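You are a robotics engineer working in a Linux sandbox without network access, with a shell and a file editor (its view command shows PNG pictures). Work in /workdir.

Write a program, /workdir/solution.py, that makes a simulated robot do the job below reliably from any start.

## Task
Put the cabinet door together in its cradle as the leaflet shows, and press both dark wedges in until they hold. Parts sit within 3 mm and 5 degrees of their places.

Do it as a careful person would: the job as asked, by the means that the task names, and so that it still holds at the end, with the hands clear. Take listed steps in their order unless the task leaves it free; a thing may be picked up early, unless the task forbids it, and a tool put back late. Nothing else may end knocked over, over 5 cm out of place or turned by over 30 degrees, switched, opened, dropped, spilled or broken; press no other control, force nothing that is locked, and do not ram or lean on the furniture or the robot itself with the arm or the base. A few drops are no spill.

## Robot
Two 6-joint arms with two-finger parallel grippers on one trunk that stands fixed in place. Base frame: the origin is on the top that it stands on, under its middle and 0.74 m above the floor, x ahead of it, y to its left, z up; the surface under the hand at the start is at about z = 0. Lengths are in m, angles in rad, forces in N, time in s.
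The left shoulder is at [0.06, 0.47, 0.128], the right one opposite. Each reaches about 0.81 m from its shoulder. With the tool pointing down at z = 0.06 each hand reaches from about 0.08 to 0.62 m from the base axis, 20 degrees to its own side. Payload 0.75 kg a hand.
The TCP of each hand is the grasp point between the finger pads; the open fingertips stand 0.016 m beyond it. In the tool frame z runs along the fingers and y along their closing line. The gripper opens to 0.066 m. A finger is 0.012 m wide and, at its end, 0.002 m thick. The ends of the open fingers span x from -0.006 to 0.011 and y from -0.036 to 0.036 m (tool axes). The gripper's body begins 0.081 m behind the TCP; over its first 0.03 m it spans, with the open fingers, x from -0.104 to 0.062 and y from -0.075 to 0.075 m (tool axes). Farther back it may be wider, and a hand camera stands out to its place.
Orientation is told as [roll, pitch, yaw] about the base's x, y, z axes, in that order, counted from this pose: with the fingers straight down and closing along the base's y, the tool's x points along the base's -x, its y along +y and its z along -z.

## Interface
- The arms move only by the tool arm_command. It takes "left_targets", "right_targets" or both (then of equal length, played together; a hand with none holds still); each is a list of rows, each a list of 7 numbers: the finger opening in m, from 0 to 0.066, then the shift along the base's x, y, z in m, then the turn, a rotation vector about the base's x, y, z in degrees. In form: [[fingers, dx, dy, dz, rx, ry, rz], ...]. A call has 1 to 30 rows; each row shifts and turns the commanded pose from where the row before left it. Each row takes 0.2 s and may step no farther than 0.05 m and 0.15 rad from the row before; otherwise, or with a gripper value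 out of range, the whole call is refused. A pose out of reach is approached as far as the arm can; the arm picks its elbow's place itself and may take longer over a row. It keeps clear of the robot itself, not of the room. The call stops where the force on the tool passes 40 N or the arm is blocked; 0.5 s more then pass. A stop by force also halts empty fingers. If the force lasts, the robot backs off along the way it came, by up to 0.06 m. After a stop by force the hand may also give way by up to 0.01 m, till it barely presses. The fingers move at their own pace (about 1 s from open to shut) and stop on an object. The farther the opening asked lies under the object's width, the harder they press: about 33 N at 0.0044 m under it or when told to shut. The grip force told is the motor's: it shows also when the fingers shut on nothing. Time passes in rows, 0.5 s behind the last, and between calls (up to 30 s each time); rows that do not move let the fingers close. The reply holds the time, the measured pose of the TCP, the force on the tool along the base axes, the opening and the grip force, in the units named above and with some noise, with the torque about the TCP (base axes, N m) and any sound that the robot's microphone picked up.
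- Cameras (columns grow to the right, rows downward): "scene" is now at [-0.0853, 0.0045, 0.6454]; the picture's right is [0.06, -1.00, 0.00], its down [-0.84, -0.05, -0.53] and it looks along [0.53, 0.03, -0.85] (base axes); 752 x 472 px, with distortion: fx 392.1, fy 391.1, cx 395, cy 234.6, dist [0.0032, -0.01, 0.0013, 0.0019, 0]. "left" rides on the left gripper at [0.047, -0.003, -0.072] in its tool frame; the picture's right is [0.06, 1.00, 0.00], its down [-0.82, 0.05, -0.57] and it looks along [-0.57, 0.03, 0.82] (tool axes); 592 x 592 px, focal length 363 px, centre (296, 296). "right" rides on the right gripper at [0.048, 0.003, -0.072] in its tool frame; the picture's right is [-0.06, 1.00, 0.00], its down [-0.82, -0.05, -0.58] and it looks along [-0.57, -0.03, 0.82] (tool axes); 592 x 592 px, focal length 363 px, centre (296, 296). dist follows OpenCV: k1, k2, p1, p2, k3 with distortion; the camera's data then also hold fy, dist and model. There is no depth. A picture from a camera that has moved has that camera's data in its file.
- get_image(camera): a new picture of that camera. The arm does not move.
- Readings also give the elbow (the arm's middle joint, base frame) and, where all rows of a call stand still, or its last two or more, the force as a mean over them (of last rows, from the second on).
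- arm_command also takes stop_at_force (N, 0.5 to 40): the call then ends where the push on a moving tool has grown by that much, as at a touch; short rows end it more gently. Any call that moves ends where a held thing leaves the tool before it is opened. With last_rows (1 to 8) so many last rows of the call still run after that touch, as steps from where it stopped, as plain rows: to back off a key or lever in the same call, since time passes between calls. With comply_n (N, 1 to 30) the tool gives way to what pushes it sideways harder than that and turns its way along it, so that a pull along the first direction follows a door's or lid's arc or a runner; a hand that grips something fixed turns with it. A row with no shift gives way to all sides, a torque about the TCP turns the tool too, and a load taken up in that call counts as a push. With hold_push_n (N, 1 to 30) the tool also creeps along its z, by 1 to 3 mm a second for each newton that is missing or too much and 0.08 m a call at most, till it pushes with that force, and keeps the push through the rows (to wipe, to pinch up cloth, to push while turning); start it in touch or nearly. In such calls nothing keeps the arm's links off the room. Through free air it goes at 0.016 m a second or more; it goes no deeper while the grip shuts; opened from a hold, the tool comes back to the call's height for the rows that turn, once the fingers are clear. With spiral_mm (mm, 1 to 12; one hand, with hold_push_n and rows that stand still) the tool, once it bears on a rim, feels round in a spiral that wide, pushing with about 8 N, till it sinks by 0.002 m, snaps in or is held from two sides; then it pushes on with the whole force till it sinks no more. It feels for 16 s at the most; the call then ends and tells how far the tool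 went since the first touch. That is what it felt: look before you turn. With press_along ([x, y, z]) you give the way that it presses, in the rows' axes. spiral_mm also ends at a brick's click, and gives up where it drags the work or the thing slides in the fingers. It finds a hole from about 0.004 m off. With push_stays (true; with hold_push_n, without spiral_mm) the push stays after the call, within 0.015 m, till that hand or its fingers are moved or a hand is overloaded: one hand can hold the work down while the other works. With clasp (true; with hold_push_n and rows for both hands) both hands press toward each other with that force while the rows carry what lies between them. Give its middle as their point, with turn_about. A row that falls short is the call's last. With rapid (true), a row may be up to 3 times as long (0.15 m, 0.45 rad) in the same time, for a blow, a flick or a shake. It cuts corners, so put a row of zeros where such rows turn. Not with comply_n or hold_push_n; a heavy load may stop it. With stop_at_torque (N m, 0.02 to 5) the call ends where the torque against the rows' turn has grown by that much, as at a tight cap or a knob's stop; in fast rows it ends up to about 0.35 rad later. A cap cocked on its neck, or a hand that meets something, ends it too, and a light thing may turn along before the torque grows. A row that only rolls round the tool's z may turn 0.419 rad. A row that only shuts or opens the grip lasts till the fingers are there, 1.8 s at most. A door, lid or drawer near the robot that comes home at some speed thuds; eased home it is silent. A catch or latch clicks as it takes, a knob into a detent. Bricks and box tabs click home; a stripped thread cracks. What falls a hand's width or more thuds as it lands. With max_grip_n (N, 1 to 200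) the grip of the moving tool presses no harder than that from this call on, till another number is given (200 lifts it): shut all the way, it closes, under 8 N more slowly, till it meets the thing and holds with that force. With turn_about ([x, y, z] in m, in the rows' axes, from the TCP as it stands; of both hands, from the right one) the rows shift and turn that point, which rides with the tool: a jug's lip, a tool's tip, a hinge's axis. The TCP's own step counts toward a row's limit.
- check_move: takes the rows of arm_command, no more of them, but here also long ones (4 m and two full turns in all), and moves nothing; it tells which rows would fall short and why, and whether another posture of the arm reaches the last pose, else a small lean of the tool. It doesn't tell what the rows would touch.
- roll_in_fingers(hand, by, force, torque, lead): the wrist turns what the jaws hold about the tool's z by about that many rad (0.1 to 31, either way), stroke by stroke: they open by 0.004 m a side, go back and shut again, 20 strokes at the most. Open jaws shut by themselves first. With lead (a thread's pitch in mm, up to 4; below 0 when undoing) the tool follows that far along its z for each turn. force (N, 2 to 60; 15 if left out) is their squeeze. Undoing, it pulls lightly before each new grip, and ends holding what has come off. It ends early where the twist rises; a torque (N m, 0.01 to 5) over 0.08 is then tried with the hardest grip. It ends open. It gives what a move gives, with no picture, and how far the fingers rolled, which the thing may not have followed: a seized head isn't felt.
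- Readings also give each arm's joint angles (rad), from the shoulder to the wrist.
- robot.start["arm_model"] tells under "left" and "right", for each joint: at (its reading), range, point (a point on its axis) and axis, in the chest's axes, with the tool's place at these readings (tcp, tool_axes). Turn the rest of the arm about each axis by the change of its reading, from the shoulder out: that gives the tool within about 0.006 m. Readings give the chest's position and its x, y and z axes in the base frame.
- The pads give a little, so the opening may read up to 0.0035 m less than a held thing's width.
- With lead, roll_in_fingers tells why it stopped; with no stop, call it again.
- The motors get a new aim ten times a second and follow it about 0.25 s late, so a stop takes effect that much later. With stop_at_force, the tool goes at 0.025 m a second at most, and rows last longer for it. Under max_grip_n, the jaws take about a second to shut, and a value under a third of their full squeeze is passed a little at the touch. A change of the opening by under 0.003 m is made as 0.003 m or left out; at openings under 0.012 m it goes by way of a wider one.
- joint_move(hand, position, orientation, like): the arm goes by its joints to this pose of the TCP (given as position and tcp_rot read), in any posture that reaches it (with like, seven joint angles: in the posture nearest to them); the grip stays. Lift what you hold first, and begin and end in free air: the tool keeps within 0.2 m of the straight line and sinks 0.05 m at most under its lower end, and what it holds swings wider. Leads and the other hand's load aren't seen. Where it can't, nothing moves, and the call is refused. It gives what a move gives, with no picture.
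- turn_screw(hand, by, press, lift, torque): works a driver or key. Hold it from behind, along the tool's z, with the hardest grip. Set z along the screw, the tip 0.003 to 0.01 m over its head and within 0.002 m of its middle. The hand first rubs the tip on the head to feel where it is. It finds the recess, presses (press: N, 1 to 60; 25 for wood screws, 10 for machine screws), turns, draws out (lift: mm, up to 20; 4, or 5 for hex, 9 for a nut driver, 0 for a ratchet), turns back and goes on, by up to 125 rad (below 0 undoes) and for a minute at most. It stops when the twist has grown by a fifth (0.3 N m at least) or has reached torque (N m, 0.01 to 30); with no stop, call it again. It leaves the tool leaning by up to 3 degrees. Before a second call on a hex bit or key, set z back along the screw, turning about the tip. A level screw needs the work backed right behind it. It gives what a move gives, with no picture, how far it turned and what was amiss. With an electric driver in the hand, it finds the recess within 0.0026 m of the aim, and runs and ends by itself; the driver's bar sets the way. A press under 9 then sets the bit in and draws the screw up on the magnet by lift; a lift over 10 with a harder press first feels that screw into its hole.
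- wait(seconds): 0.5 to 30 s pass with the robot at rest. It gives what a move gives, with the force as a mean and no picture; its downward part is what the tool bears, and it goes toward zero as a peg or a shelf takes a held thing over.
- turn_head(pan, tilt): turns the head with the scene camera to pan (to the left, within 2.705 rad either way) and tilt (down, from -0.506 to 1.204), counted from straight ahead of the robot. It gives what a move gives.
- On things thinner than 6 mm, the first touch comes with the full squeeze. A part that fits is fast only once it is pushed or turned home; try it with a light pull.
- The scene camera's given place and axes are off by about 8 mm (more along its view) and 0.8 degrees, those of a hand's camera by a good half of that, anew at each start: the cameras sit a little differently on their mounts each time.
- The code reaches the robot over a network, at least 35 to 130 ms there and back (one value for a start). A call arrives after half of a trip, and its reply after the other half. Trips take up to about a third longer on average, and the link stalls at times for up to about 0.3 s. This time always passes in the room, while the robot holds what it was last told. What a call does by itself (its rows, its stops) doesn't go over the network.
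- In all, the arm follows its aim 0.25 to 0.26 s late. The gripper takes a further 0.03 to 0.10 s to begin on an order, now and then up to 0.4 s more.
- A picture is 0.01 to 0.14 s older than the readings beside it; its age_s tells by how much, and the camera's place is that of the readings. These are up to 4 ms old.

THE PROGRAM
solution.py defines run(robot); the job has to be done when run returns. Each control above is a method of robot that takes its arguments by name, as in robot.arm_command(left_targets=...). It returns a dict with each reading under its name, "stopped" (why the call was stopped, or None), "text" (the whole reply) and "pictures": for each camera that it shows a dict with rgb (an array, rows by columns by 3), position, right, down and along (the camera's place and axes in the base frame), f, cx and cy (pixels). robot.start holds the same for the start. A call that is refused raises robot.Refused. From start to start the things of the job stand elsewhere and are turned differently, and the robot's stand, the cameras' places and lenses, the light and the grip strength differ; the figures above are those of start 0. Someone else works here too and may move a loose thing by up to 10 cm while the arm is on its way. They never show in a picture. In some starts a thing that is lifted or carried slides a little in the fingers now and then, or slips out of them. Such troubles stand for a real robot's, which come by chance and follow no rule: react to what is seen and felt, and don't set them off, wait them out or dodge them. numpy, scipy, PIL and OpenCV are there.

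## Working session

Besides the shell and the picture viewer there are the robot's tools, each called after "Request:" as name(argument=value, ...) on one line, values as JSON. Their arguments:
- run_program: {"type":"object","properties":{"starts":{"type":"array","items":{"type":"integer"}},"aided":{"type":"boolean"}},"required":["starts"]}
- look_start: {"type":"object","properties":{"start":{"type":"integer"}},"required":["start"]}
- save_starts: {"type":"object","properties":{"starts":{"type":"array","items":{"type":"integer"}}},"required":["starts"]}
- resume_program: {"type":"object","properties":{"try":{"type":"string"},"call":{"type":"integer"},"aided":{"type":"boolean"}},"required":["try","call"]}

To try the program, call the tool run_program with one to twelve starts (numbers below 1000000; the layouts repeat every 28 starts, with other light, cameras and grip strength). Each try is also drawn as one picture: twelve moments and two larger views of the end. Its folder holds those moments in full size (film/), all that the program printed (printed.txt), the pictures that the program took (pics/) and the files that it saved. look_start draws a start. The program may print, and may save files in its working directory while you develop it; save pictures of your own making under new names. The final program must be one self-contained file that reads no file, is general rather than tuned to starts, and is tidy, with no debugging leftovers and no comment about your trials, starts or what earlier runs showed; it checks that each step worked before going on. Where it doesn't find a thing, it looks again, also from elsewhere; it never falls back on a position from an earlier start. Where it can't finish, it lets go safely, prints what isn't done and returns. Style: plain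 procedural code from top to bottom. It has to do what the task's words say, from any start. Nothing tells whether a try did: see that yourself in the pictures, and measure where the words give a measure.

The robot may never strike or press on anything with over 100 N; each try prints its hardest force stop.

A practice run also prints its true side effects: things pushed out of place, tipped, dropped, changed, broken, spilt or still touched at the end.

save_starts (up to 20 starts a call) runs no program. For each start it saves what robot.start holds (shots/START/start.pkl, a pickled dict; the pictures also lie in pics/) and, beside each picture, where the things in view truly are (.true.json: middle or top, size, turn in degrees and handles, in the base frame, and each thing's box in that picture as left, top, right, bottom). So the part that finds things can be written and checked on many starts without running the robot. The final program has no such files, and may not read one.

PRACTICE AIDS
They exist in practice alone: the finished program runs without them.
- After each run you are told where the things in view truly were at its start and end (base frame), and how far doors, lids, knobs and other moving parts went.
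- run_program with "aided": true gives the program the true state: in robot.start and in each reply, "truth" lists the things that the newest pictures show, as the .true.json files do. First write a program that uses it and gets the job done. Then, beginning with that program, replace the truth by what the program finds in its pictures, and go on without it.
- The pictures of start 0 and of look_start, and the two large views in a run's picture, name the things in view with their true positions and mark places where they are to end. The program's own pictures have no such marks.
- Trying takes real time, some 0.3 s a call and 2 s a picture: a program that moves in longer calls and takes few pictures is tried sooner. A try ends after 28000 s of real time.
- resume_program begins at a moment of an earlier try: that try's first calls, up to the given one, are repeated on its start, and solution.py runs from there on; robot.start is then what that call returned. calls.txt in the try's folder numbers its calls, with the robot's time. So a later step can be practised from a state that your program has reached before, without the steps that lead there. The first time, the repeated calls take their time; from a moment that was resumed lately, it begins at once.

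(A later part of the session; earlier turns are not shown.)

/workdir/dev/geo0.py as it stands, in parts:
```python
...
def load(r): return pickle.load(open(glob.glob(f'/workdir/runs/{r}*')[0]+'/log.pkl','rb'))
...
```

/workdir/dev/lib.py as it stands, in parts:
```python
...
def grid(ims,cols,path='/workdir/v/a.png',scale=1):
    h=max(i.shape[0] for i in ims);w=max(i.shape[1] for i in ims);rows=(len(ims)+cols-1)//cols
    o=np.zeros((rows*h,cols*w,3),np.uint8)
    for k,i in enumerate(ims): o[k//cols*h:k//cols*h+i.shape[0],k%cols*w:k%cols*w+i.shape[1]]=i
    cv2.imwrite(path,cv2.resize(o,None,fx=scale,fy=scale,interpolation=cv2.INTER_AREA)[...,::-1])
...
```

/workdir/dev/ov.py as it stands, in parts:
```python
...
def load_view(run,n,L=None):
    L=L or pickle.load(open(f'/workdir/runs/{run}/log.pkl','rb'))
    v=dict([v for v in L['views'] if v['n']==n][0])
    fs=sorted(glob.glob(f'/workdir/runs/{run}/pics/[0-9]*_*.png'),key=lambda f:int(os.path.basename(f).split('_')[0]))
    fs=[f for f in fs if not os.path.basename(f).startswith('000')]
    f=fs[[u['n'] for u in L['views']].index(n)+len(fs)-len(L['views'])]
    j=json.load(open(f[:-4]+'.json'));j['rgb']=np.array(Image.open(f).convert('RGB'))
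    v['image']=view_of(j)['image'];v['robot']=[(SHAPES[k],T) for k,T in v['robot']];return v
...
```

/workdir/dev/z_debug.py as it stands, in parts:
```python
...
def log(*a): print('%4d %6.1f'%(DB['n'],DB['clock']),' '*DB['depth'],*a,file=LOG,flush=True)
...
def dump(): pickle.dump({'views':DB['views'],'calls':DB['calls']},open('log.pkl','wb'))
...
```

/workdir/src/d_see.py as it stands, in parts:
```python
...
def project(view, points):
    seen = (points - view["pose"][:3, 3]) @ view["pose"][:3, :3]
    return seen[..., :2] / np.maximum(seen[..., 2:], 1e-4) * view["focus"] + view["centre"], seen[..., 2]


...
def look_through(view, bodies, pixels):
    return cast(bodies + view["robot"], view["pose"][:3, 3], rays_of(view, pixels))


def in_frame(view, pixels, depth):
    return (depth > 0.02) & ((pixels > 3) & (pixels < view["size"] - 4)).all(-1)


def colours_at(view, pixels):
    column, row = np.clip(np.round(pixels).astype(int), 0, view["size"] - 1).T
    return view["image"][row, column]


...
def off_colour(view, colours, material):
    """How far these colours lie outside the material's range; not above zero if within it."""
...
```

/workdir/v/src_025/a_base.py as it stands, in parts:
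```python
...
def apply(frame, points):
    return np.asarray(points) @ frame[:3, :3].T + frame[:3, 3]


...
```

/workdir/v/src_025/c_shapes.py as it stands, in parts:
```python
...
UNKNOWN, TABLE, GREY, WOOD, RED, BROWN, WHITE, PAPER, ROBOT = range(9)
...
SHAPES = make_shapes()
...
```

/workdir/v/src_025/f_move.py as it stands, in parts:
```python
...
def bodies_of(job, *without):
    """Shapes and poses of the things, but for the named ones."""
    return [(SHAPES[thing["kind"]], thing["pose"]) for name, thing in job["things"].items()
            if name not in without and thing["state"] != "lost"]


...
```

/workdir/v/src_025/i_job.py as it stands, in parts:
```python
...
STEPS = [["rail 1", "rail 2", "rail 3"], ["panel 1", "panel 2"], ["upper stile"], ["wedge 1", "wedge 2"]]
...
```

```bash
cd /workdir; cat dev/z_debug.py; cat dev/lg.sh dev/lc.sh; cat dev/wcases.py dev/wbench.py dev/wev.py; ls runs | tail -30
```

```text
# ================= debug layer =================
import pickle,time,traceback,sys,warnings
np.set_printoptions(precision=2,suppress=True,linewidth=220)
LOG=open('log.txt','w');DB={'n':0,'clock':0,'depth':0,'views':[],'calls':[],'job':None,'t0':time.time(),'truth':None}
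def log(*a): print('%4d %6.1f'%(DB['n'],DB['clock']),' '*DB['depth'],*a,file=LOG,flush=True)
def mm(d): return '[%s|%s]'%(' '.join('%.1f'%x for x in d[:3]*1000),' '.join('%.1f'%x for x in np.degrees(d[3:])))
class Wrap:
    def __init__(s,r): s.r=r;s.start=r.start;s.Refused=r.Refused
    def __getattr__(s,k):
        def f(**a):
            DB['n']+=1
            try: rep=getattr(s.r,k)(**a)
            except s.Refused as e: DB['n']-=1;log('REFUSED',k,str(e)[:200]);raise
            DB['clock']=rep.get('clock',DB['clock'])
            if rep.get('truth'): DB['truth']=rep['truth']
            if k!='get_image':
                DB['calls'].append((DB['n'],k,a,{x:y for x,y in rep.items() if x not in('pictures','text','truth')},{h:(m['aim'].copy(),m['lead'].copy()) for h,m in DB['job']['arms'].items()} if DB['job'] else None))
                if rep['stopped']: log('STOPPED',k,rep['stopped'])
                t=[l for l in rep['text'].split('\n') if any(w in l.lower() for w in ('sound','heard','click','thud','short'))]
                if t: log('TEXT',' '.join(t)[:200])
            return rep
        return f
def traced(name,show=lambda *a,**k:'',after=None,check=False):
    f=globals()[name]
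    def g(*a,**k):
        if check: checkpoint(name)
        log(name,show(*a,**k));DB['depth']+=1
        try:
            r=f(*a,**k)
            if after: log('->',after(r,*a,**k))
            return r
        except RuntimeError as e: raise
        finally: DB['depth']-=1
    globals()[name]=g
def checkpoint(name):
    job=DB['job'];pickle.dump({k:v for k,v in job.items() if k!='robot'},open('ck_%04d.pkl'%DB['n'],'wb'));dump()
def dump(): pickle.dump({'views':DB['views'],'calls':DB['calls']},open('log.pkl','wb'))
NAME={id(s):k for k,s in SHAPES.items()}
_fit_camera,_snap,_fit_body,_begin,_run=fit_camera,snap,fit_body,begin,run
def fit_camera(view,fixed,others,start,doubt,rng):
    r=_fit_camera(view,fixed,others,start,doubt,rng);DB['cam']='s%.2f n%d %s'%(r['support'],r['count'],mm(difference(r['pose'],start)));return r
def snap(job,camera):
    DB['cam']='';v=_snap(job,camera);v['n']=DB['n'];log('snap',camera,DB['cam'],'' if v.get('fitted') else 'UNFIT')
    DB['views'].append({**{k:x for k,x in v.items() if k not in('image','robot')},'camera':camera,'robot':[(NAME[id(s)],T) for s,T in v['robot']],'things':{k:dict(t) for k,t in job['things'].items()}});return v
def fit_body(views,shape,others,start,doubt,rng):
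    r=_fit_body(views,shape,others,start,doubt,rng);DB.setdefault('fits',[]).append((views[0].get('n'),r['support'],r['worth'],r['count']));return r
_refit=refit
def refit(job,name,groups,doubt):
    DB['fits']=[];t=job['things'][name];b=t['pose'];r=_refit(job,name,groups,doubt);views=sum(groups,[])
    log('refit',name,r,' '.join('%d:s%.2f w%.2f n%d'%max([f for f in DB['fits'] if f[0]==g[0]['n']],key=lambda f:f[1]+f[2]) for g in groups if g),'moved',mm(difference(t['pose'],b)),('seat '+mm(difference(inverse(t['seat'])@t['pose'],pose()))) if 'seat' in t else t['pose'][:3,3]*1000)
    for v in DB['views'][-4:]:
        if v['n'] in [u['n'] for u in views]: v['things'][name]=dict(t)
    return r
def begin(robot):
    if RESUME:
        job=pickle.load(open(RESUME,'rb'));job.setdefault('snaps',0);[a.setdefault('failed',[]) for a in job['arms'].values()];[t.setdefault(k,0) for t in job['things'].values() for k in('tries','misses','moves','pushes','puts','fast','tumbled')];job['robot']=robot;DB['n']=int(RESUME[-8:-4])
        globals().update(find_jig=lambda j:True,survey=lambda j:True)
    else: job=_begin(robot)
    DB['job']=job;return job
def desc(g): return 'cl%s ap%s pin%s'%('xyz'[np.abs(g[:3,1]).argmax()],np.round(g[:3,2],1),np.round(apply(g,PINCH)*1000).astype(int))
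traced('find_jig',after=lambda r,job:job['jig'][:2,3]*1000);traced('survey',after=lambda r,job:[a['errors']*1000 for a in job['arms'].values()])
traced('find',lambda v,s,*a:NAME[id(s)],lambda r,*a:r and 'score %.2f s%.2f w%.2f n%d %s'%(r['score'],r['support'],r['worth'],r['count'],r['pose'][:3,3]*1000))
traced('take_one',lambda job,n,**k:n);traced('deliver');traced('set_down')
traced('pick',lambda job,n,p:'%s %s %s cost %.1f'%(n,p['arm']['hand'],desc(p['grasp']),p['cost']))
traced('hand_over',lambda job,g,p:'to %s %s'%(p['arm']['hand'],desc(p['grasp'])))
traced('close_on',after=lambda r,job,n,p:'width %.4f'%p['arm']['width'])
traced('put',lambda job,a,p:'%s %s seat %s cost %.1f'%(a['held'],a['hand'],p['seat'][:3,3]*1000,p['cost']))
traced('push_home',lambda job,n:n);traced('lower');traced('check_placed')
traced('groove_contrast',after=lambda r,*a:r)
traced('settle',after=lambda r,*a,**k:'%.1f'%(r*1000))
_steer,_press=steer,press
def steer(job,arm,goal,*a,**k):
    b=difference(goal,tool_of(arm));_steer(job,arm,goal,*a,**k);log('steer',arm['hand'][0],mm(b),'miss',mm(difference(tool_of(arm),goal)),'F',arm['force'].round(0))
_edge=edge_toward
def edge_toward(job,arm,goal,pts,*a):
    e=lambda:((apply(tool_of(arm),pts)-apply(goal,pts))*1000).round(1).tolist();b=e();r=_edge(job,arm,goal,pts,*a)
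    if r: log('edge',b,'->',e(),'F',arm['force'].round(0))
    return r
traced('wiggle',lambda j,a,t,h,r:'%.1f'%(h*1000),lambda r,j,a,t,*x:height_of(t)*1000)
def press(job,arm,p,f):
    b=tool_of(arm);_press(job,arm,p,f);log('press [%.0f]'%f,'moved',mm(difference(tool_of(arm),b)),'F',arm['force'].round(0),'off',((apply(tool_of(arm),FINGERTIP)-apply(p,FINGERTIP))*1000).round(1))
_build=build_door
class Done(Exception): pass
def build_door(job):
    checkpoint('fit')
    if STOP_AFTER and seated(job['things'][STOP_AFTER]): raise Done
    try: return _build(job)
    except RuntimeError as e:
        DB['troubles']=DB.get('troubles',0)+1;log('TROUBLE',e)
        if DB['troubles']>TROUBLES: print('stop:',e);raise Done
        raise
def truth_near(T):
    t=min(DB['truth'] or [],key=lambda t:length(t['centre']-T[:3,3]),default=None)
    return t and 'truth %s %s tilt %.0f yaw %.0f'%(t['name'],np.round((t['centre']-T[:3,3])*1000,1),t['tilt'],t['yaw'])
traced('find',lambda *a:'',lambda r,*a:r and truth_near(r['pose']))
traced('feel_down',after=lambda r,job,arm,*a:apply(tool_of(arm),FINGERTIP)*1000)
traced('recall',lambda job,n,v:n,lambda r,job,n,v:r and job['things'][n]['state'])
traced('drag',lambda job,n:n);traced('scoop',lambda job,n,p:'%s %s %s cost %.1f open %.3f'%(n,p['arm']['hand'],desc(p['grasp']),p['cost'],p['opening']),lambda r,job,n,p:p['arm']['width'])
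def drop_now(job):
    arm=[a for a in job['arms'].values() if a['held']][0];log('TEST DROP');arm['opening']=.066
    try: send(job,arm,[arm['aim']])
    except RuntimeError: pass
    n=arm['held']
    if n: arm['held']=None;job['things'][n].update(state='lost',tumbled=True)
    raise RuntimeError('test drop')
_pick=pick
def pick(job,name,plan):
    _pick(job,name,plan)
    if name in DROP:
        d=DROP.pop(name);arm=plan['arm']
        steer(job,arm,shift(z=d[2])@tool_of(arm));steer(job,arm,shift(*d[:2])@tool_of(arm)@turn(x=d[3]));drop_now(job)
import os
START=int(os.getcwd().split('start')[-1]) if 'start' in os.getcwd() else 0
if RANDOM:
    _r=np.random.default_rng(START);PLAN={n:(_r.uniform(2,11) if _r.random()<.85 else _r.uniform(11,30)) for n in _r.choice(sum(STEPS,[]),min(RANDOM,8),replace=False,p=np.array([1,1,1,2,2,3,2,2])/14)}
    if RANDOM==9: PLAN={n:_r.uniform(2,11) for n in STEPS[3]}
    log('PLAN',PLAN);_close,_swing,_send=close_on,swing,send
    def close_on(job,name,plan):
        _close(job,name,plan)
        if name in PLAN: DB['drop']=(name,DB['clock']+PLAN.pop(name)-.5)
    def due(arm,ahead): return arm['held'] and DB.get('drop') and DB['drop'][0]==arm['held'] and DB['clock']+ahead>=DB['drop'][1]
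    def swing(job,arm,goal,splits=0):
        if due(arm,3):
            DB['drop']=None;_swing(job,arm,arm['joints']+_r.uniform(.1,1)*(goal-arm['joints']));drop_now(job)
        return _swing(job,arm,goal,splits)
    def send(job,arm,aims):
        if due(arm,0): DB['drop']=None;drop_now(job)
        return _send(job,arm,aims)
if START in WRONG:
    RACKS.update({1:{'panel rack':(-0.1,-0.42)},2:{'wedge block':(-.1,.25)},3:{'panel rack':(0.2,0.3),'wedge block':(-.1,.25),'rail rack':(0.2,-.35)}}[WRONG[START]]);JIG.update(RACKS)
traced('plan_tweeze',lambda j,n:n,lambda r,*a:r and 'w%.0f o%.0f cost %.1f'%(r['width']*1000,r['opening']*1000,r['cost']))
traced('pass_rim',lambda j,a,w,r:r,lambda r,*a:r)
def run(robot):
    try: _run(Wrap(robot))
    except Done: pass
    except Exception: traceback.print_exc(file=LOG);print(traceback.format_exc()[-600:])
    checkpoint('end');log('end');print('calls',DB['n'],'clock %.0f real %.0f cpu %.0f'%(DB['clock'],time.time()-DB['t0'],time.process_time()))
#!/bin/bash
# lg.sh RUN from to [all]
f=/workdir/runs/$1/log.txt
if [ -n "$4" ]; then awk -v a=$2 -v b=$3 '$1>=a && $1<=b' $f | cut -c1-210; else awk -v a=${2:-0} -v b=${3:-99999} '$1>=a && $1<=b' $f | grep -vE "^ *[0-9]+ +[0-9.]+ +(steer|snap|edge|settle|groove_c|close_on|deliver|check_placed|lower|REFUSED|-> [0-9.]+$)" | sed -E 's/^ *([0-9]+) +[0-9.]+ +/\1 /' | cut -c1-200; fi
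#!/bin/bash
# lc.sh RUN from to : very compact log
/workdir/dev/lg.sh $1 $2 $3 | grep -vE "recall|-> None|-> False|find $|press|pass_rim|-> True" | sed -E 's/ moved \[[^]]*\]//; s/ +/ /g; s/refit/rf/; s/take_one.*/take/' | cut -c1-${4:-130}
# collect wedge searches: (run,name,view numbers,truth)
exec(open('/workdir/dev/lib.py').read());import re
END={'025_start132':[(.304,-.208,.265,.03)],'025_start135':[(.187,-.27,.215,.03),(.157,-.161,.215,.03)]}
cases=[]
for d in sorted(glob.glob('/workdir/runs/02[035]_start*')):
    run=os.path.basename(d);lines=[(int(l.split()[0]),' '.join(l.split()[2:])) for l in open(d+'/log.txt') if l.split() and l.split()[0].isdigit()]
    if not any(t=='find wedge' for n,t in lines): continue
    L=pickle.load(open(d+'/log.pkl','rb'));V={v['n']:v for v in L['views']}
    drops=[n for n,t in lines if t.startswith('TROUBLE') and ('test drop' in t or 'wedge slipped' in t)]
    for a in drops:
        before=[v for v in L['views'] if v['n']>a]
        if not before: continue
        lost=[k for k in STEPS[3] if before[0]['things'][k]['state']=='lost']
        if not lost: continue
        name=lost[0];truth=None;end=99999
        for i,(n,t) in enumerate(lines):
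            if n>a and t.startswith('pick '+name):
                seg=[x for x in lines[i:i+40]];rf=[m for m,u in seg if u.startswith('refit '+name+' 1')]
                ok=[m for m,u in seg if u.startswith('-> width')];bad=[m for m,u in seg if u.startswith('TROUBLE')]
                if rf and ok and (not bad or bad[0]>ok[0]): truth=V[rf[0]]['things'][name]['pose'];end=n
                break
        nxt=min([n for n,t in lines if n>a and t.startswith(('pick','drag'))]+[99999])
        ns=[v['n'] for v in before if v['n']<=nxt]
        T=[truth[:3,3]] if truth is not None else []
        if run in END:
            J=before[0]['things']['cradle']['pose'];T+=[apply(J,[x-cx,y-cy,.004]) for x,y,cx,cy in END[run]]
        cases.append(dict(run=run,name=name,ns=ns,truth=T,things=before[0]['things']))
        print(run[1:3],run[9:],name[-1],a,len(ns),(before[0]['things'][name]['pose'][:3,3]*1000).round().astype(int),[(t*1000).round().astype(int).tolist() for t in T])
pickle.dump(cases,open('/workdir/v/wcases.pkl','wb'))
exec(open('/workdir/dev/ov.py').read().split("if __name__")[0])
cases=[c for c in pickle.load(open('/workdir/v/wcases.pkl','rb')) if c['truth'] and c['truth'][0][2]<.2];part=int(sys.argv[1]);rows=[]
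for c in cases[part::2]:
    L=pickle.load(open(f"/workdir/runs/{c['run']}/log.pkl",'rb'));vs=[load_view(c['run'],n,L) for n in c['ns'][:9]];job={'things':c['things']};known=bodies_of(job);out=[]
    for k in sorted({3,4,min(6,len(vs)),len(vs)}):
        if k>len(vs): continue
        r=find(vs[:k],SHAPES['wedge'],known,np.random.default_rng(k))
        vis=sum(showing(v,np.array(c['truth'])+[0,0,.004],known).any() for v in vs[:k])
        if not r: out.append('%d/%d -'%(vis,k));continue
        d=min(length(r['pose'][:3,3]-t) for t in c['truth'])*1000
        out.append('%d/%d %s%.0f:%.0f,%.0f,%d'%(vis,k,'T' if d<12 else 'N' if d<40 else 'F',d,r['score']*100,r['support']*100,r['count']))
    print(c['run'][9:],' | '.join(out),flush=True)
exec(open('/workdir/dev/ov.py').read().split("if __name__")[0])
cases=[c for c in pickle.load(open('/workdir/v/wcases.pkl','rb')) if c['truth'] and c['truth'][0][2]<.2];ims=[]
for spec in sys.argv[1:]:
    st,i,k=spec.split(',');c=[c for c in cases if c['run'].endswith(st)][int(i)]
    L=pickle.load(open(f"/workdir/runs/{c['run']}/log.pkl",'rb'));known=bodies_of({'things':c['things']});p=c['truth'][0]
    for n in c['ns'][:int(k)]:
        v=load_view(c['run'],n,L);e=evidence(v,BROWN,known);cc,d=project(v,p);r=.05*v['focus']/d;s=90/r
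        M=np.array([[s,0,90-s*cc[0]],[0,s,90-s*cc[1]]]);a=cv2.warpAffine(np.clip(v['image'],0,255).astype(np.uint8),M,(180,180))
        b=cv2.warpAffine(np.dstack([(e==1)*255,(e==0)*90+(e==-.5)*40,(e<0)*160]).astype(np.uint8),M,(180,180),flags=cv2.INTER_NEAREST)
        cv2.putText(a,'%s %d%s %d'%(st,n,v['camera'][0],(e==1).sum()),(2,14),0,.45,(0,255,0));ims+=[a,b]
grid(ims,8)
022_start84
022_start87
022_start88
022_start94
022_start99
023_start113
023_start114
023_start117
023_start118
023_start119
023_start120
023_start121
023_start123
023_start124
023_start125
023_start126
023_start128
024_start119
025_start130
025_start131
025_start132
025_start133
025_start134
025_start135
025_start136
025_start137
025_start138
025_start139
025_start140
025_start141
```

```bash
cd /workdir; cat dev/ov.py dev/lib.py dev/sub.py; cat runs/025_start140/printed.txt | tail -40 | cut -c1-200
```

```text
# overlay: python dev/ov.py RUN thing n1 n2 ... [-z scale] : crops round the thing with edge samples
exec(open('/workdir/dev/lib.py').read())
from PIL import Image
def load_view(run,n,L=None):
    L=L or pickle.load(open(f'/workdir/runs/{run}/log.pkl','rb'))
    v=dict([v for v in L['views'] if v['n']==n][0])
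    fs=sorted(glob.glob(f'/workdir/runs/{run}/pics/[0-9]*_*.png'),key=lambda f:int(os.path.basename(f).split('_')[0]))
    fs=[f for f in fs if not os.path.basename(f).startswith('000')]
    f=fs[[u['n'] for u in L['views']].index(n)+len(fs)-len(L['views'])]
    j=json.load(open(f[:-4]+'.json'));j['rgb']=np.array(Image.open(f).convert('RGB'))
    v['image']=view_of(j)['image'];v['robot']=[(SHAPES[k],T) for k,T in v['robot']];return v
if __name__=='__main__':
    run,name=sys.argv[1:3];ims=[];L=pickle.load(open(f'/workdir/runs/{run}/log.pkl','rb'))
    for n in [int(a) for a in sys.argv[3:] if a[0]!='-']:
        v=load_view(run,n,L);job={'things':v['things']}
        if name=='all': im=dots(v,bodies_of(job),range(len(bodies_of(job))));ims.append(im);continue
        t=v['things'][name];B=[(SHAPES[t['kind']],t['pose'])]+bodies_of(job,name)
        px,d=project(v,apply(t['pose'],B[0][0]['points']));px=np.clip(px[d>.02],0,v['size']-1)
        c=(px.min(0)+px.max(0))/2;r=max(np.ptp(px,axis=0).max()/2+15,40);s=240/r
        S=max(1,int(np.ceil(s)));im=dots(v,B,[0],S) if '-raw' not in sys.argv else cv2.resize(np.clip(v['image'],0,255).astype(np.uint8),None,fx=S,fy=S,interpolation=cv2.INTER_CUBIC)
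        im=cv2.warpAffine(im,np.array([[s/S,0,240-s*c[0]],[0,s/S,240-s*c[1]]]),(480,480));ims.append(im)
    grid(ims,min(len(ims),3))
import sys,pickle,glob,json,time,os
SRC=sorted(glob.glob('/workdir/src/[a-z]_*.py'))
for f in SRC: exec(compile(open(f).read(),f,'exec'),globals())
np.set_printoptions(precision=3,suppress=True,linewidth=200)
def grid(ims,cols,path='/workdir/v/a.png',scale=1):
    h=max(i.shape[0] for i in ims);w=max(i.shape[1] for i in ims);rows=(len(ims)+cols-1)//cols
    o=np.zeros((rows*h,cols*w,3),np.uint8)
    for k,i in enumerate(ims): o[k//cols*h:k//cols*h+i.shape[0],k%cols*w:k%cols*w+i.shape[1]]=i
    cv2.imwrite(path,cv2.resize(o,None,fx=scale,fy=scale,interpolation=cv2.INTER_AREA)[...,::-1])
def truth_of(st): return json.load(open(f'/workdir/shots/{st}/pics/000_scene.true.json'))['things']
def cradle_of(truth):
    low=[t for t in truth if t['name']=='lower stile']
    c=low[0]['centre'] if low else np.round(np.mean([t['centre'] for t in truth if 'panel' in t['name']],0)-[.051,-.33,0],3)
    return shift(c[0],c[1])
def true_bodies(truth):
    C=cradle_of(truth);b={k:(SHAPES[k],C@shift(*v)) for k,v in JIG.items()}
    for i,t in enumerate(truth):
        k={'upper stile':'upper stile','end rail':'rail','middle rail':'rail','raised panel':'panel','dark wedge':'wedge','door leaflet':'leaflet'}.get(t['name'])
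        R=rotation([0,0,np.radians(t['yaw']+90)])@rotation([0,np.radians(t['tilt'] if t['tilt']>5 else 0),0]);c=list(t['centre'])
        if k=='leaflet': c[2]=0
        if k: b[k+str(i)]=(SHAPES[k],pose(R,c))
    return b
def outline(im,C,f,c,bodies,col=(0,255,0)):
    for sh,T in bodies:
        for s in sh['solids']:
            X=apply(inverse(C)@T,s)
            if (X[:,2]<.005).any(): continue
            cv2.polylines(im,[cv2.convexHull(np.clip((X[:,:2]/X[:,2:]*f+c),-3000,3000).astype(np.int32))],True,col,1)
    return im
def dots(view,bodies,numbers,scale=1):
    im=cv2.resize(np.clip(view['image'],0,255).astype(np.uint8),None,fx=scale,fy=scale,interpolation=cv2.INTER_CUBIC);s=edge_samples(view,bodies,numbers,2)
    if len(s['points']):
        o,w=edges_near(view,s,4)
        for uv,g in zip(s['pixels'],((np.abs(o)<1)&(w>.2)).any(1)): cv2.circle(im,tuple(int(round(x)) for x in (uv+.5)*scale-.5),0 if scale<2 else 1,(0,255,0) if g else (255,0,255),-1)
    return im
def sub(f,a,b,n=1):
    f=f if f.startswith('/') else '/workdir/'+f
    s=open(f).read(); assert a in s,(f,a); open(f,'w').write(s.replace(a,b) if n==0 else s.replace(a,b,n))
Trouble: test drop.
Trouble: test drop.
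Trouble: the wedge is not where it was.
Trouble: the wedge is not where it was.
Trouble: the wedge is not where it was.
Trouble: the wedge is not where it was.
Trouble: the wedge is not where it was.
Trouble: the wedge is not where it was.
Trouble: the wedge is not where it was.
Not done: wedge 1.
calls 1169 clock 1316 real 2057 cpu 162
```

```bash
cd /workdir; grep -n "TEST DROP" runs/025_start140/log.txt runs/025_start141/log.txt; a=$(grep "TEST DROP" runs/025_start140/log.txt | head -1 | awk '{print $1}'); dev/lc.sh 025_start140 $((a-15)) 1080 170 | head -130
```

```text
runs/025_start140/log.txt:621: 682  728.9    TEST DROP
runs/025_start140/log.txt:663: 731  784.5     TEST DROP
runs/025_start141/log.txt:585: 637  688.2    TEST DROP
runs/025_start141/log.txt:623: 678  738.6    TEST DROP
667 rf wedge 1 1 666:s0.00 w0.00 n0 667:s0.90 w0.77 n27 [ 246.93 -248.29 27.96]
677 -> width 0.0061
681 rf wedge 1 0 680:s0.00 w0.00 n0 [ 246.67 -249.38 69.75]
681 put wedge 1 right seat [ 313.07 -129.17 215.5 ] cost 0.0
682 TEST DROP
683 TEXT heard: thud
683 TROUBLE test drop
698 find wedge
698 -> score 1.02 s0.64 w0.38 n78 [ 262.8 -200.27 4.62]
700 take
700 pick wedge 2 right clx ap[ 0. -0. -1.] pin[ 0 0 14] cost 0.3
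706 rf wedge 2 1 705:s0.00 w0.00 n0 706:s0.90 w0.74 n39 [ 246.59 -291.95 27.94]
715 -> width 0.0061
719 rf wedge 2 0 718:s0.00 w0.00 n0 [ 245.72 -292.25 72.56]
719 put wedge 2 right seat [ 313.07 -129.17 215.5 ] cost 0.0
731 rf wedge 2 1 727:s0.82 w0.57 n35 seat [0.2 0.8 40.5|0.4 -0.2 -0.1]
731 TEST DROP
732 TROUBLE test drop
750 -> placed
750 pick wedge 2 left clx ap[ 0. 0.8 -0.6] pin[ 0 0 19] cost 0.8
756 rf wedge 2 1 755:s0.00 w0.00 n0 756:s0.86 w0.82 n18 seat [-0.5 1.3 1.7|-0.1 -0.1 0.4]
766 -> width 0.0061
770 rf wedge 2 1 769:s0.71 w0.68 n18 seat [-3.8 1.0 44.5|0.1 0.5 0.3]
770 put wedge 2 left seat [316.53 207.81 215.5 ] cost 0.1
783 rf wedge 2 1 779:s0.88 w0.65 n46 seat [-0.4 1.1 39.4|1.2 0.7 0.5]
788 rf wedge 2 1 787:s0.86 w0.61 n48 seat [0.1 0.3 34.2|-0.0 0.2 0.2]
790 wiggle 25.6
791 -> [25.76]
794 rf wedge 2 1 793:s0.76 w0.60 n39 seat [-0.7 -0.4 26.0|0.2 -0.2 0.0]
799 rf wedge 2 1 798:s0.78 w0.63 n29 seat [0.0 0.7 16.7|0.3 -0.1 0.3]
807 rf wedge 2 1 805:s0.93 w0.74 n66 seat [0.6 -0.6 2.0|0.2 0.1 -0.0]
807 push_home wedge 2
821 rf wedge 2 1 818:s0.85 w0.67 n44 seat [0.6 -0.4 1.6|0.2 0.1 0.0]
821 feel_down 
827 -> [316.69 207.21 240.15]
828 TEXT heard: snap
838 rf wedge 2 1 836:s0.85 w0.63 n43 seat [0.4 -0.3 0.4|0.1 0.1 0.0]
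844 take
855 rf wedge 1 1 849:s0.70 w0.56 n114 seat [51.9 73.2 -212.2|85.6 35.6 21.1]
855 plan_tweeze wedge 1
855 -> w48 o61 cost -4.4
855 pick wedge 1 right clz ap[ 0.1 -1. 0. ] pin[2 5 0] cost -4.4
861 rf wedge 1 1 860:s0.00 w0.00 n0 861:s0.76 w0.37 n35 seat [49.5 74.1 -213.1|85.7 35.5 21.0]
871 -> width 0.0469
875 rf wedge 1 0 874:s0.00 w0.00 n0 seat [47.1 73.5 -171.6|84.3 33.6 18.8]
875 set_down 
885 rf wedge 1 1 884:s0.42 w0.52 n33 885:s0.00 w0.00 n0 seat [132.7 61.1 -209.3|89.1 -14.0 -14.0]
890 take
890 pick wedge 1 right clx ap[ 0. -0.8 -0.6] pin[ 0 3 14] cost 1.2
898 rf wedge 1 1 897:s0.86 w0.41 n19 898:s0.49 w0.27 n48 seat [135.1 60.5 -210.5|88.9 -14.2 -14.1]
908 -> width 0.0099
912 rf wedge 1 0 911:s0.00 w0.00 n0 seat [136.0 61.7 -167.7|89.5 -14.0 -14.4]
912 put wedge 1 right seat [ 313.07 -129.17 215.5 ] cost 0.0
927 rf wedge 1 1 923:s0.65 w0.48 n75 seat [-2.2 -1.5 41.3|-2.7 -2.8 1.4]
933 rf wedge 1 1 932:s0.62 w0.55 n75 seat [0.4 0.1 35.0|-0.0 0.2 -0.2]
939 rf wedge 1 1 938:s0.63 w0.50 n60 seat [1.7 -0.2 16.9|0.3 0.0 -0.2]
940 wiggle 9.9
941 -> [14.02]
947 rf wedge 1 0 945:s0.62 w0.46 n89 seat [0.0 0.0 7.0|0.0 0.0 0.0]
947 TROUBLE the wedge is not where it was
967 -> placed
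967 push_home wedge 1
978 rf wedge 1 0 975:s0.60 w0.38 n86 seat [0.0 0.0 11.5|0.0 0.0 0.0]
978 TROUBLE the wedge is not where it was
998 find wedge
998 -> score 0.96 s0.49 w0.36 n50 [304.47 15.89 198.32]
1004 find wedge
1004 -> score 0.90 s0.60 w0.45 n91 [294.84 6.35 156.17]
1006 take
1006 pick wedge 1 right clx ap[ 0. -0.8 -0.6] pin[ 0 6 14] cost 1.6
1013 rf wedge 1 0 1012:s0.00 w0.00 n0 1013:s0.45 w0.33 n46 seat [19.6 -135.3 -59.3|14.1 -8.5 -59.3]
1013 TROUBLE the wedge is not where it was
1029 -> placed
1029 push_home wedge 1
1039 rf wedge 1 0 1036:s0.60 w0.41 n104 seat [0.0 0.0 7.0|0.0 0.0 0.0]
1039 TROUBLE the wedge is not where it was
1058 find wedge
1058 -> score 0.81 s0.58 w0.27 n21 [ 311.71 -363.86 31.91]
1060 take
1060 pick wedge 1 right cly ap[ 0.7 0. -0.7] pin[ -6 0 -12] cost 6.6
1066 rf wedge 1 0 1065:s0.00 w0.00 n0 1066:s0.43 w0.28 n46 seat [-1.0 234.7 -183.6|11.4 9.7 -84.7]
1066 TROUBLE the wedge is not where it was
```

```bash
cd /workdir; dev/lc.sh 025_start141 636 1500 150 | head -150
```

```text
637 TEST DROP
638 TEXT heard: thud, thud
638 TROUBLE test drop
654 find wedge
654 -> score 1.05 s0.81 w0.51 n66 [ 136.45 -361.71 4.51]
656 take
656 pick wedge 2 right clx ap[ 0. -0.4 -0.9] pin[ 0 0 14] cost 0.3
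663 rf wedge 2 1 662:s0.00 w0.00 n0 663:s0.83 w0.61 n20 [ 250.32 -304.76 28.13]
673 -> width 0.0063
677 rf wedge 2 0 676:s0.00 w0.00 n0 [ 249.86 -305.57 72.63]
677 put wedge 2 right seat [ 314.69 -140.87 215.5 ] cost 0.0
678 TEST DROP
679 TROUBLE test drop
694 find wedge
694 -> score 0.91 s0.79 w0.44 n84 [ 227.84 -333.05 6.5 ]
696 take
705 rf wedge 2 1 701:s0.94 w0.63 n86 seat [87.1 192.1 -211.7|-85.6 -8.5 10.3]
705 pick wedge 2 right clx ap[0. 1. 0.] pin[ 0 -6 19] cost 2.0
710 rf wedge 2 1 709:s0.00 w0.00 n0 710:s0.94 w0.62 n46 seat [87.2 192.1 -211.5|-85.6 -8.6 10.4]
717 -> width 0.0063
721 rf wedge 2 0 720:s0.00 w0.00 n0 seat [86.6 192.9 -168.1|-85.7 -8.1 10.0]
721 put wedge 2 right seat [ 314.69 -140.87 215.5 ] cost 0.2
735 rf wedge 2 1 731:s0.90 w0.73 n48 seat [0.0 0.4 39.7|-1.9 0.6 0.2]
744 rf wedge 2 1 743:s0.90 w0.74 n68 seat [1.2 0.6 37.5|-0.3 0.4 0.3]
750 rf wedge 2 1 749:s0.85 w0.70 n43 seat [0.0 0.4 16.8|-0.1 -0.2 -0.1]
758 rf wedge 2 1 756:s0.91 w0.80 n44 seat [-0.4 0.2 1.3|-0.0 -0.0 0.0]
762 pick wedge 2 left clx ap[ 0. 0.8 -0.6] pin[ 0 0 19] cost 0.8
767 rf wedge 2 1 766:s0.00 w0.00 n0 767:s0.85 w0.75 n17 seat [-0.1 0.4 1.4|0.2 -0.1 0.0]
777 -> width 0.0063
781 rf wedge 2 1 780:s0.70 w0.67 n17 seat [1.0 0.3 43.9|-0.2 -0.2 -0.3]
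781 put wedge 2 left seat [313.46 196.12 215.5 ] cost 0.0
795 rf wedge 2 1 791:s0.81 w0.71 n23 seat [0.1 0.6 38.6|0.4 0.2 0.2]
799 rf wedge 2 1 798:s0.84 w0.72 n28 seat [-0.2 0.2 34.0|-0.0 -0.1 0.0]
802 rf wedge 2 1 801:s0.81 w0.72 n28 seat [-0.3 0.4 33.7|0.1 -0.1 0.1]
804 wiggle 25.5
805 -> [24.68]
808 rf wedge 2 1 807:s0.84 w0.75 n22 seat [-1.3 0.0 24.8|1.1 0.3 0.0]
813 rf wedge 2 1 812:s0.80 w0.69 n17 seat [0.7 -0.2 13.9|0.7 0.4 -0.1]
820 rf wedge 2 1 818:s0.93 w0.76 n51 seat [0.7 -0.2 1.9|0.0 0.1 0.1]
820 push_home wedge 2
835 rf wedge 2 1 832:s0.86 w0.67 n41 seat [0.4 0.2 1.5|-0.1 0.1 0.0]
835 feel_down 
840 -> [315.28 196.74 240.6 ]
841 TEXT heard: snap
851 rf wedge 2 1 849:s0.88 w0.66 n39 seat [0.3 0.2 0.4|-0.0 0.1 0.0]
858 take
877 rf wedge 1 0 862:s0.58 w0.33 n217 seat [179.1 220.2 -211.0|82.4 42.5 69.9]
877 TROUBLE the wedge is not where it was
892 -> loose
894 take
894 plan_tweeze wedge 1
894 -> w48 o61 cost -3.6
894 pick wedge 1 right clz ap[ 0.3 -1. -0. ] pin[-5 6 0] cost -3.6
900 rf wedge 1 0 899:s0.00 w0.00 n0 900:s0.57 w0.41 n46 seat [179.5 220.1 -212.5|83.1 43.0 69.7]
900 TROUBLE the wedge is not where it was
916 -> loose
918 take
918 plan_tweeze wedge 1
918 -> w48 o61 cost -3.0
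918 pick wedge 1 right clz ap[-0.1 -1. -0.1] pin[-2 6 0] cost -3.0
924 rf wedge 1 1 923:s0.00 w0.00 n0 924:s0.72 w0.35 n54 seat [179.5 220.5 -212.0|83.3 44.4 70.2]
934 -> width 0.0469
938 rf wedge 1 0 937:s0.00 w0.00 n0 seat [179.8 220.6 -170.2|86.7 44.8 67.3]
938 set_down 
947 rf wedge 1 1 946:s0.39 w0.49 n35 947:s0.80 w0.45 n17 seat [133.8 117.3 -209.6|90.2 1.1 1.0]
951 take
951 pick wedge 1 right clx ap[ 0. -0.8 -0.6] pin[ 0 3 14] cost 1.2
958 rf wedge 1 1 957:s0.72 w0.39 n15 958:s0.58 w0.34 n78 seat [133.7 117.3 -209.6|90.2 1.1 1.0]
968 -> width 0.0101
972 rf wedge 1 0 971:s0.00 w0.00 n0 seat [134.7 117.8 -166.3|91.1 1.5 1.1]
972 put wedge 1 right seat [ 314.69 -140.87 215.5 ] cost 0.0
985 rf wedge 1 1 981:s0.70 w0.50 n37 seat [-0.6 -1.6 38.8|-0.2 -0.2 -0.1]
993 rf wedge 1 1 992:s0.73 w0.52 n46 seat [0.5 -1.0 34.0|0.4 0.0 -0.2]
999 rf wedge 1 1 998:s0.71 w0.41 n32 seat [-0.3 -0.0 17.1|-0.2 0.1 -0.5]
1001 wiggle 6.2
1002 -> [12.04]
1008 rf wedge 1 0 1006:s0.54 w0.38 n56 seat [0.0 0.0 6.0|0.0 0.0 0.0]
1008 TROUBLE the wedge is not where it was
1027 find wedge
1027 -> score 0.96 s0.28 w0.32 n26 [ 315.79 -272.39 162.35]
1031 find wedge
1031 -> score 0.84 s0.47 w0.23 n95 [308.88 -83.57 224.77]
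1037 -> placed
1037 push_home wedge 1
1047 rf wedge 1 1 1044:s0.60 w0.36 n86 seat [-0.2 -1.1 17.2|1.2 -0.0 0.0]
1047 feel_down 
1056 -> [ 314.13 -138.78 252.83]
1067 rf wedge 1 1 1065:s0.58 w0.34 n62 seat [0.0 -0.6 4.1|0.3 0.0 0.0]
1067 push_home wedge 1
1077 rf wedge 1 1 1074:s0.56 w0.40 n60 seat [-0.4 -0.9 5.3|0.4 -0.0 -0.0]
1077 feel_down 
1084 -> [ 316.15 -140.04 252.07]
1095 rf wedge 1 0 1093:s0.58 w0.38 n68 seat [0.0 0.0 2.7|0.0 0.0 0.0]
1095 TROUBLE the wedge is not where it was
1114 -> placed
1116 take
1116 pick wedge 1 right clx ap[ 0. -0.8 -0.6] pin[ 0 0 17] cost 0.4
1122 rf wedge 1 0 1121:s0.00 w0.00 n0 1122:s0.55 w0.47 n48 seat [0.4 -0.7 2.6|0.4 0.5 -0.2]
1122 TROUBLE the wedge is not where it was
1139 find wedge
1139 -> score 0.86 s0.40 w0.30 n27 [278.82 34.83 5.85]
1145 find wedge
1145 -> score 0.81 s0.43 w0.26 n51 [279.16 68.66 4.93]
1151 find wedge
1151 -> score 0.77 s0.53 w0.44 n84 [306.82 115.83 216.54]
1155 find wedge
1155 -> score 0.70 s0.03 w0.04 n68 [279.7 -83.42 7.32]
1161 find wedge
1161 -> score 0.64 s0.42 w0.35 n120 [303.7 140.24 155.52]
1167 find wedge
1167 -> score 0.62 s0.38 w0.22 n140 [296.91 119.16 135.18]
1167 find wedge
1167 -> score 0.62 s0.40 w0.30 n126 [301.66 140.75 156.56]
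1171 find wedge
1171 -> score 0.61 s0.29 w0.19 n46 [ 303.93 -122.67 179.88]
1177 find wedge
1177 -> score 0.62 s0.47 w0.21 n67 [306.98 115.68 154.08]
1183 find wedge
1183 -> score 0.62 s0.57 w0.44 n79 [ 314.93 -139.86 227.54]
1187 find wedge
1187 -> score 0.70 s0.57 w0.44 n83 [306.86 105.58 216.5 ]
1193 find wedge
1193 -> score 0.69 s0.52 w0.17 n97 [310.34 -53.46 220.28]
1201 find wedge
1201 -> score 0.66 s0.59 w0.21 n112 [310.29 -50.25 219.64]
1207 find wedge
1207 -> score 0.74 s0.71 w0.57 n103 [306.91 96.03 216.43]
1209 take
1223 rf wedge 1 -1 1214:s0.28 w0.17 n148 seat [6.9 -236.9 0.9|93.3 -6.8 7.5]
1223 TROUBLE the wedge is not where it was
1237 find wedge
1237 -> score 0.90 s0.54 w0.24 n67 [429.81 329.28 51.09]
1243 find wedge
1243 -> score 0.85 s0.75 w0.49 n57 [439.87 326.93 30.15]
1245 take
1258 rf wedge 1 -1 1249:s0.21 w0.37 n115 seat [-126.9 -467.3 -185.3|65.8 52.1 -67.6]
1258 TROUBLE the wedge is not where it was
1276 find wedge
1276 -> score 0.92 s0.00 w0.00 n0 [ 538.33 -211.85 18.8 ]
1280 find wedge
1284 find wedge
1284 -> score 0.74 s0.00 w0.00 n0 [627.02 88.49 59.92]
1290 find wedge
1296 find wedge
1296 -> score 0.39 s0.00 w0.00 n0 [288.93 -26.59 20.89]
1296 find wedge
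1296 -> score 0.39 s0.00 w0.00 n0 [288.58 -27.93 24.29]
1302 find wedge
1302 -> score 0.37 s0.00 w0.00 n0 [288.14 -30.09 23.99]
1306 -> placed
```

```bash
cd /workdir; for f in runs/02[2345]_start*/log.txt; do awk '/ pick wedge/ {p=$7" "$0; sub(/.*pin/,"pin",p); sub(/cost.*/,"",p); c=$7; w=1} / hand_over / && w2 {p=$0; sub(/.*pin/,"HO pin",p); c=$6; w=1} /pick (rail|panel|upper)/ {w2=0} /pick wedge/ {w2=1} /-> width/ && w {print c, p, $NF; w=0}' $f; done | sort | uniq -c | sort -k2 | awk '{$1=$1};1' | head -80
```

```text
1 clx HO pin[ 0 0 17] 0.0061
8 clx pin[ 0 0 14] 0.0061
19 clx pin[ 0 0 14] 0.0062
19 clx pin[ 0 0 14] 0.0063
10 clx pin[ 0 0 14] 0.0064
8 clx pin[ 0 0 14] 0.0065
3 clx pin[ 0 0 17] 0.0061
5 clx pin[ 0 0 17] 0.0062
2 clx pin[ 0 0 17] 0.0063
2 clx pin[ 0 0 17] 0.0065
3 clx pin[ 0 0 19] 0.0061
5 clx pin[ 0 0 19] 0.0062
5 clx pin[ 0 0 19] 0.0063
4 clx pin[ 0 0 19] 0.0064
2 clx pin[ 0 0 19] 0.0065
1 clx pin[ 0 3 14] 0.0099
1 clx pin[ 0 3 14] 0.0101
1 clx pin[ 0 6 14] 0.0063
1 clx pin[ 0 6 17] 0.0062
1 clx pin[ 0 6 19] 0.0062
1 clx pin[ 0 6 19] 0.0065
1 clx pin[ 0 7 -3] 0.0063
1 clx pin[ 0 -3 17] 0.0061
1 clx pin[ 0 -3 19] 0.0063
1 clx pin[ 0 -3 19] 0.0065
1 clx pin[ 0 -6 19] 0.0062
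1 clx pin[ 0 -6 19] 0.0063
1 clx pin[ 0 -6 19] 0.0065
1 cly pin[ 6 0 -12] 0.0066
1 cly pin[ -6 0 -12] 0.0059
1 cly pin[ 6 0 14] 0.0102
1 cly pin[ 6 0 14] 0.0104
1 cly pin[-6 0 14] 0.0101
1 cly pin[-6 0 14] 0.0102
1 cly pin[-6 0 14] 0.0103
2 cly pin[-6 0 14] 0.0104
1 cly pin[-7 0 14] 0.0098
1 cly pin[-7 0 14] 0.0099
1 cly pin[-7 0 14] 0.0101
1 cly pin[-7 0 14] 0.0106
1 clz pin[ 6 -2 0] 0.0469
1 clz pin[-1 6 0] 0.0467
1 clz pin[-2 6 0] 0.0469
1 clz pin[-5 5 0] 0.0468
1 clz pin[2 5 0] 0.0469
1 clz pin[4 2 0] 0.0500
1 clz pin[5 4 0] 0.0469
```

```bash
cd /workdir; export OMP_NUM_THREADS=1 OPENBLAS_NUM_THREADS=1; cat > dev/wcol.py <<'E'
exec(open('/workdir/dev/ov.py').read().split("if __name__")[0])
rng=np.random.default_rng(0);D={}
runs=sorted(glob.glob('/workdir/runs/022_start*'))+sorted(glob.glob('/workdir/runs/025_start13[0-9]'))
for d in runs:
    run=os.path.basename(d);L=pickle.load(open(d+'/log.pkl','rb'))
    vs=[v for v in L['views'] if v.get('fitted') and v['things'] and all(t['state']!='lost' for t in v['things'].values())]
    for v in [vs[i] for i in rng.choice(len(vs),14,replace=False)]:
        v=load_view(run,v['n'],L);B=bodies_of({'things':v['things']})
        px=rng.uniform(4,v['size']-5,(6000,2))
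        for k in STEPS[3]:
            p,dp=project(v,apply(v['things'][k]['pose'],SHAPES['wedge']['skin']));px=np.vstack([px,p[in_frame(v,p,dp)]])
        m=np.array([look_through(v,B,px+o)[1] for o in ([0,0],[2,0],[-2,0],[0,2],[0,-2])]);pure=(m==m[0]).all(0)
        c=colours_at(v,px);t=np.log(c+4)-v['table'];w=t[:,0]-t[:,2];r=t[:,0]-t[:,1]-.33*w
        f=np.c_[w,r,t.mean(1),c[:,0],off_colour(v,c,BROWN)<=0,np.full(len(c),int(run.split('start')[1]))]
        for mat in (TABLE,GREY,WOOD,RED,BROWN): D.setdefault(mat,[]).append(f[pure&(m[0]==mat)])
D={k:np.vstack(x) for k,x in D.items()};pickle.dump(D,open('/workdir/v/wcol.pkl','wb'))
for k,x in D.items():
    print(k,len(x),'match %.3f'%x[:,4].mean());
    for j,n in enumerate(('warm','red','light')): print('  ',n,np.quantile(x[:,j],[.02,.1,.5,.9,.98]),'| matched',np.quantile(x[x[:,4]>0,j],[.02,.1,.5,.9,.98]) if x[:,4].any() else '')
im=np.zeros((400,1200,3),np.float32)
for ch,k in ((0,BROWN),(1,WOOD),(2,RED)):
    x=D[k]
    for o,(a,b,ra,rb) in enumerate(((0,1,(0,1.6),(-.1,.5)),(2,1,(-2,1),(-.1,.5)),(2,0,(-2,1),(0,1.6)))):
        h=np.histogram2d(x[:,b],x[:,a],100,(rb,ra))[0][::-1];im[:,o*400:o*400+400,ch]=cv2.resize(np.log1p(h)/np.log1p(h.max())*255,(400,400),interpolation=cv2.INTER_NEAREST)
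grid([im.astype(np.uint8)],1)
E
time python dev/wcol.py
```

```text
1 562519 match 0.001
   warm [-0.056 -0.036  0.008  0.065  0.36 ] | matched [0.512 0.656 1.265 1.569 1.765]
   red [-0.018 -0.01   0.004  0.021  0.056] | matched [0.126 0.13  0.171 0.218 0.227]
   light [-0.548 -0.266 -0.014  0.068  0.121] | matched [-2.877 -2.642 -1.725 -0.531 -0.293]
2 37576 match 0.000
   warm [0.136 0.175 0.228 0.305 0.377] | matched [0.465 0.473 0.496 0.565 0.578]
   red [0.038 0.05  0.063 0.079 0.095] | matched [0.125 0.126 0.134 0.151 0.158]
   light [-1.193 -0.986 -0.553 -0.182 -0.087] | matched [-1.479 -1.47  -1.374 -1.309 -1.271]
3 151295 match 0.025
   warm [0.588 0.639 0.758 0.857 1.025] | matched [0.466 0.556 0.654 1.066 1.276]
   red [0.066 0.075 0.09  0.105 0.118] | matched [0.019 0.043 0.081 0.141 0.171]
   light [-1.128 -0.636 -0.149  0.288  0.391] | matched [-2.117 -1.308  0.273  0.402  0.474]
4 30718 match 0.569
   warm [0.711 0.867 0.983 1.104 1.34 ] | matched [0.694 0.832 0.962 1.028 1.101]
   red [0.177 0.206 0.228 0.252 0.35 ] | matched [0.174 0.2   0.22  0.228 0.23 ]
   light [-2.434 -0.899 -0.448 -0.227 -0.033] | matched [-1.217 -0.819 -0.406 -0.151  0.026]
5 27425 match 0.960
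   warm [0.492 0.605 0.88  1.023 1.12 ] | matched [0.53  0.613 0.88  1.017 1.107]
   red [0.112 0.14  0.164 0.187 0.205] | matched [0.132 0.144 0.164 0.188 0.204]
   light [-1.449 -1.175 -0.904 -0.251 -0.118] | matched [-1.424 -1.17  -0.906 -0.251 -0.121]
real	1m1.983s
user	1m1.423s
sys	0m0.726s
```

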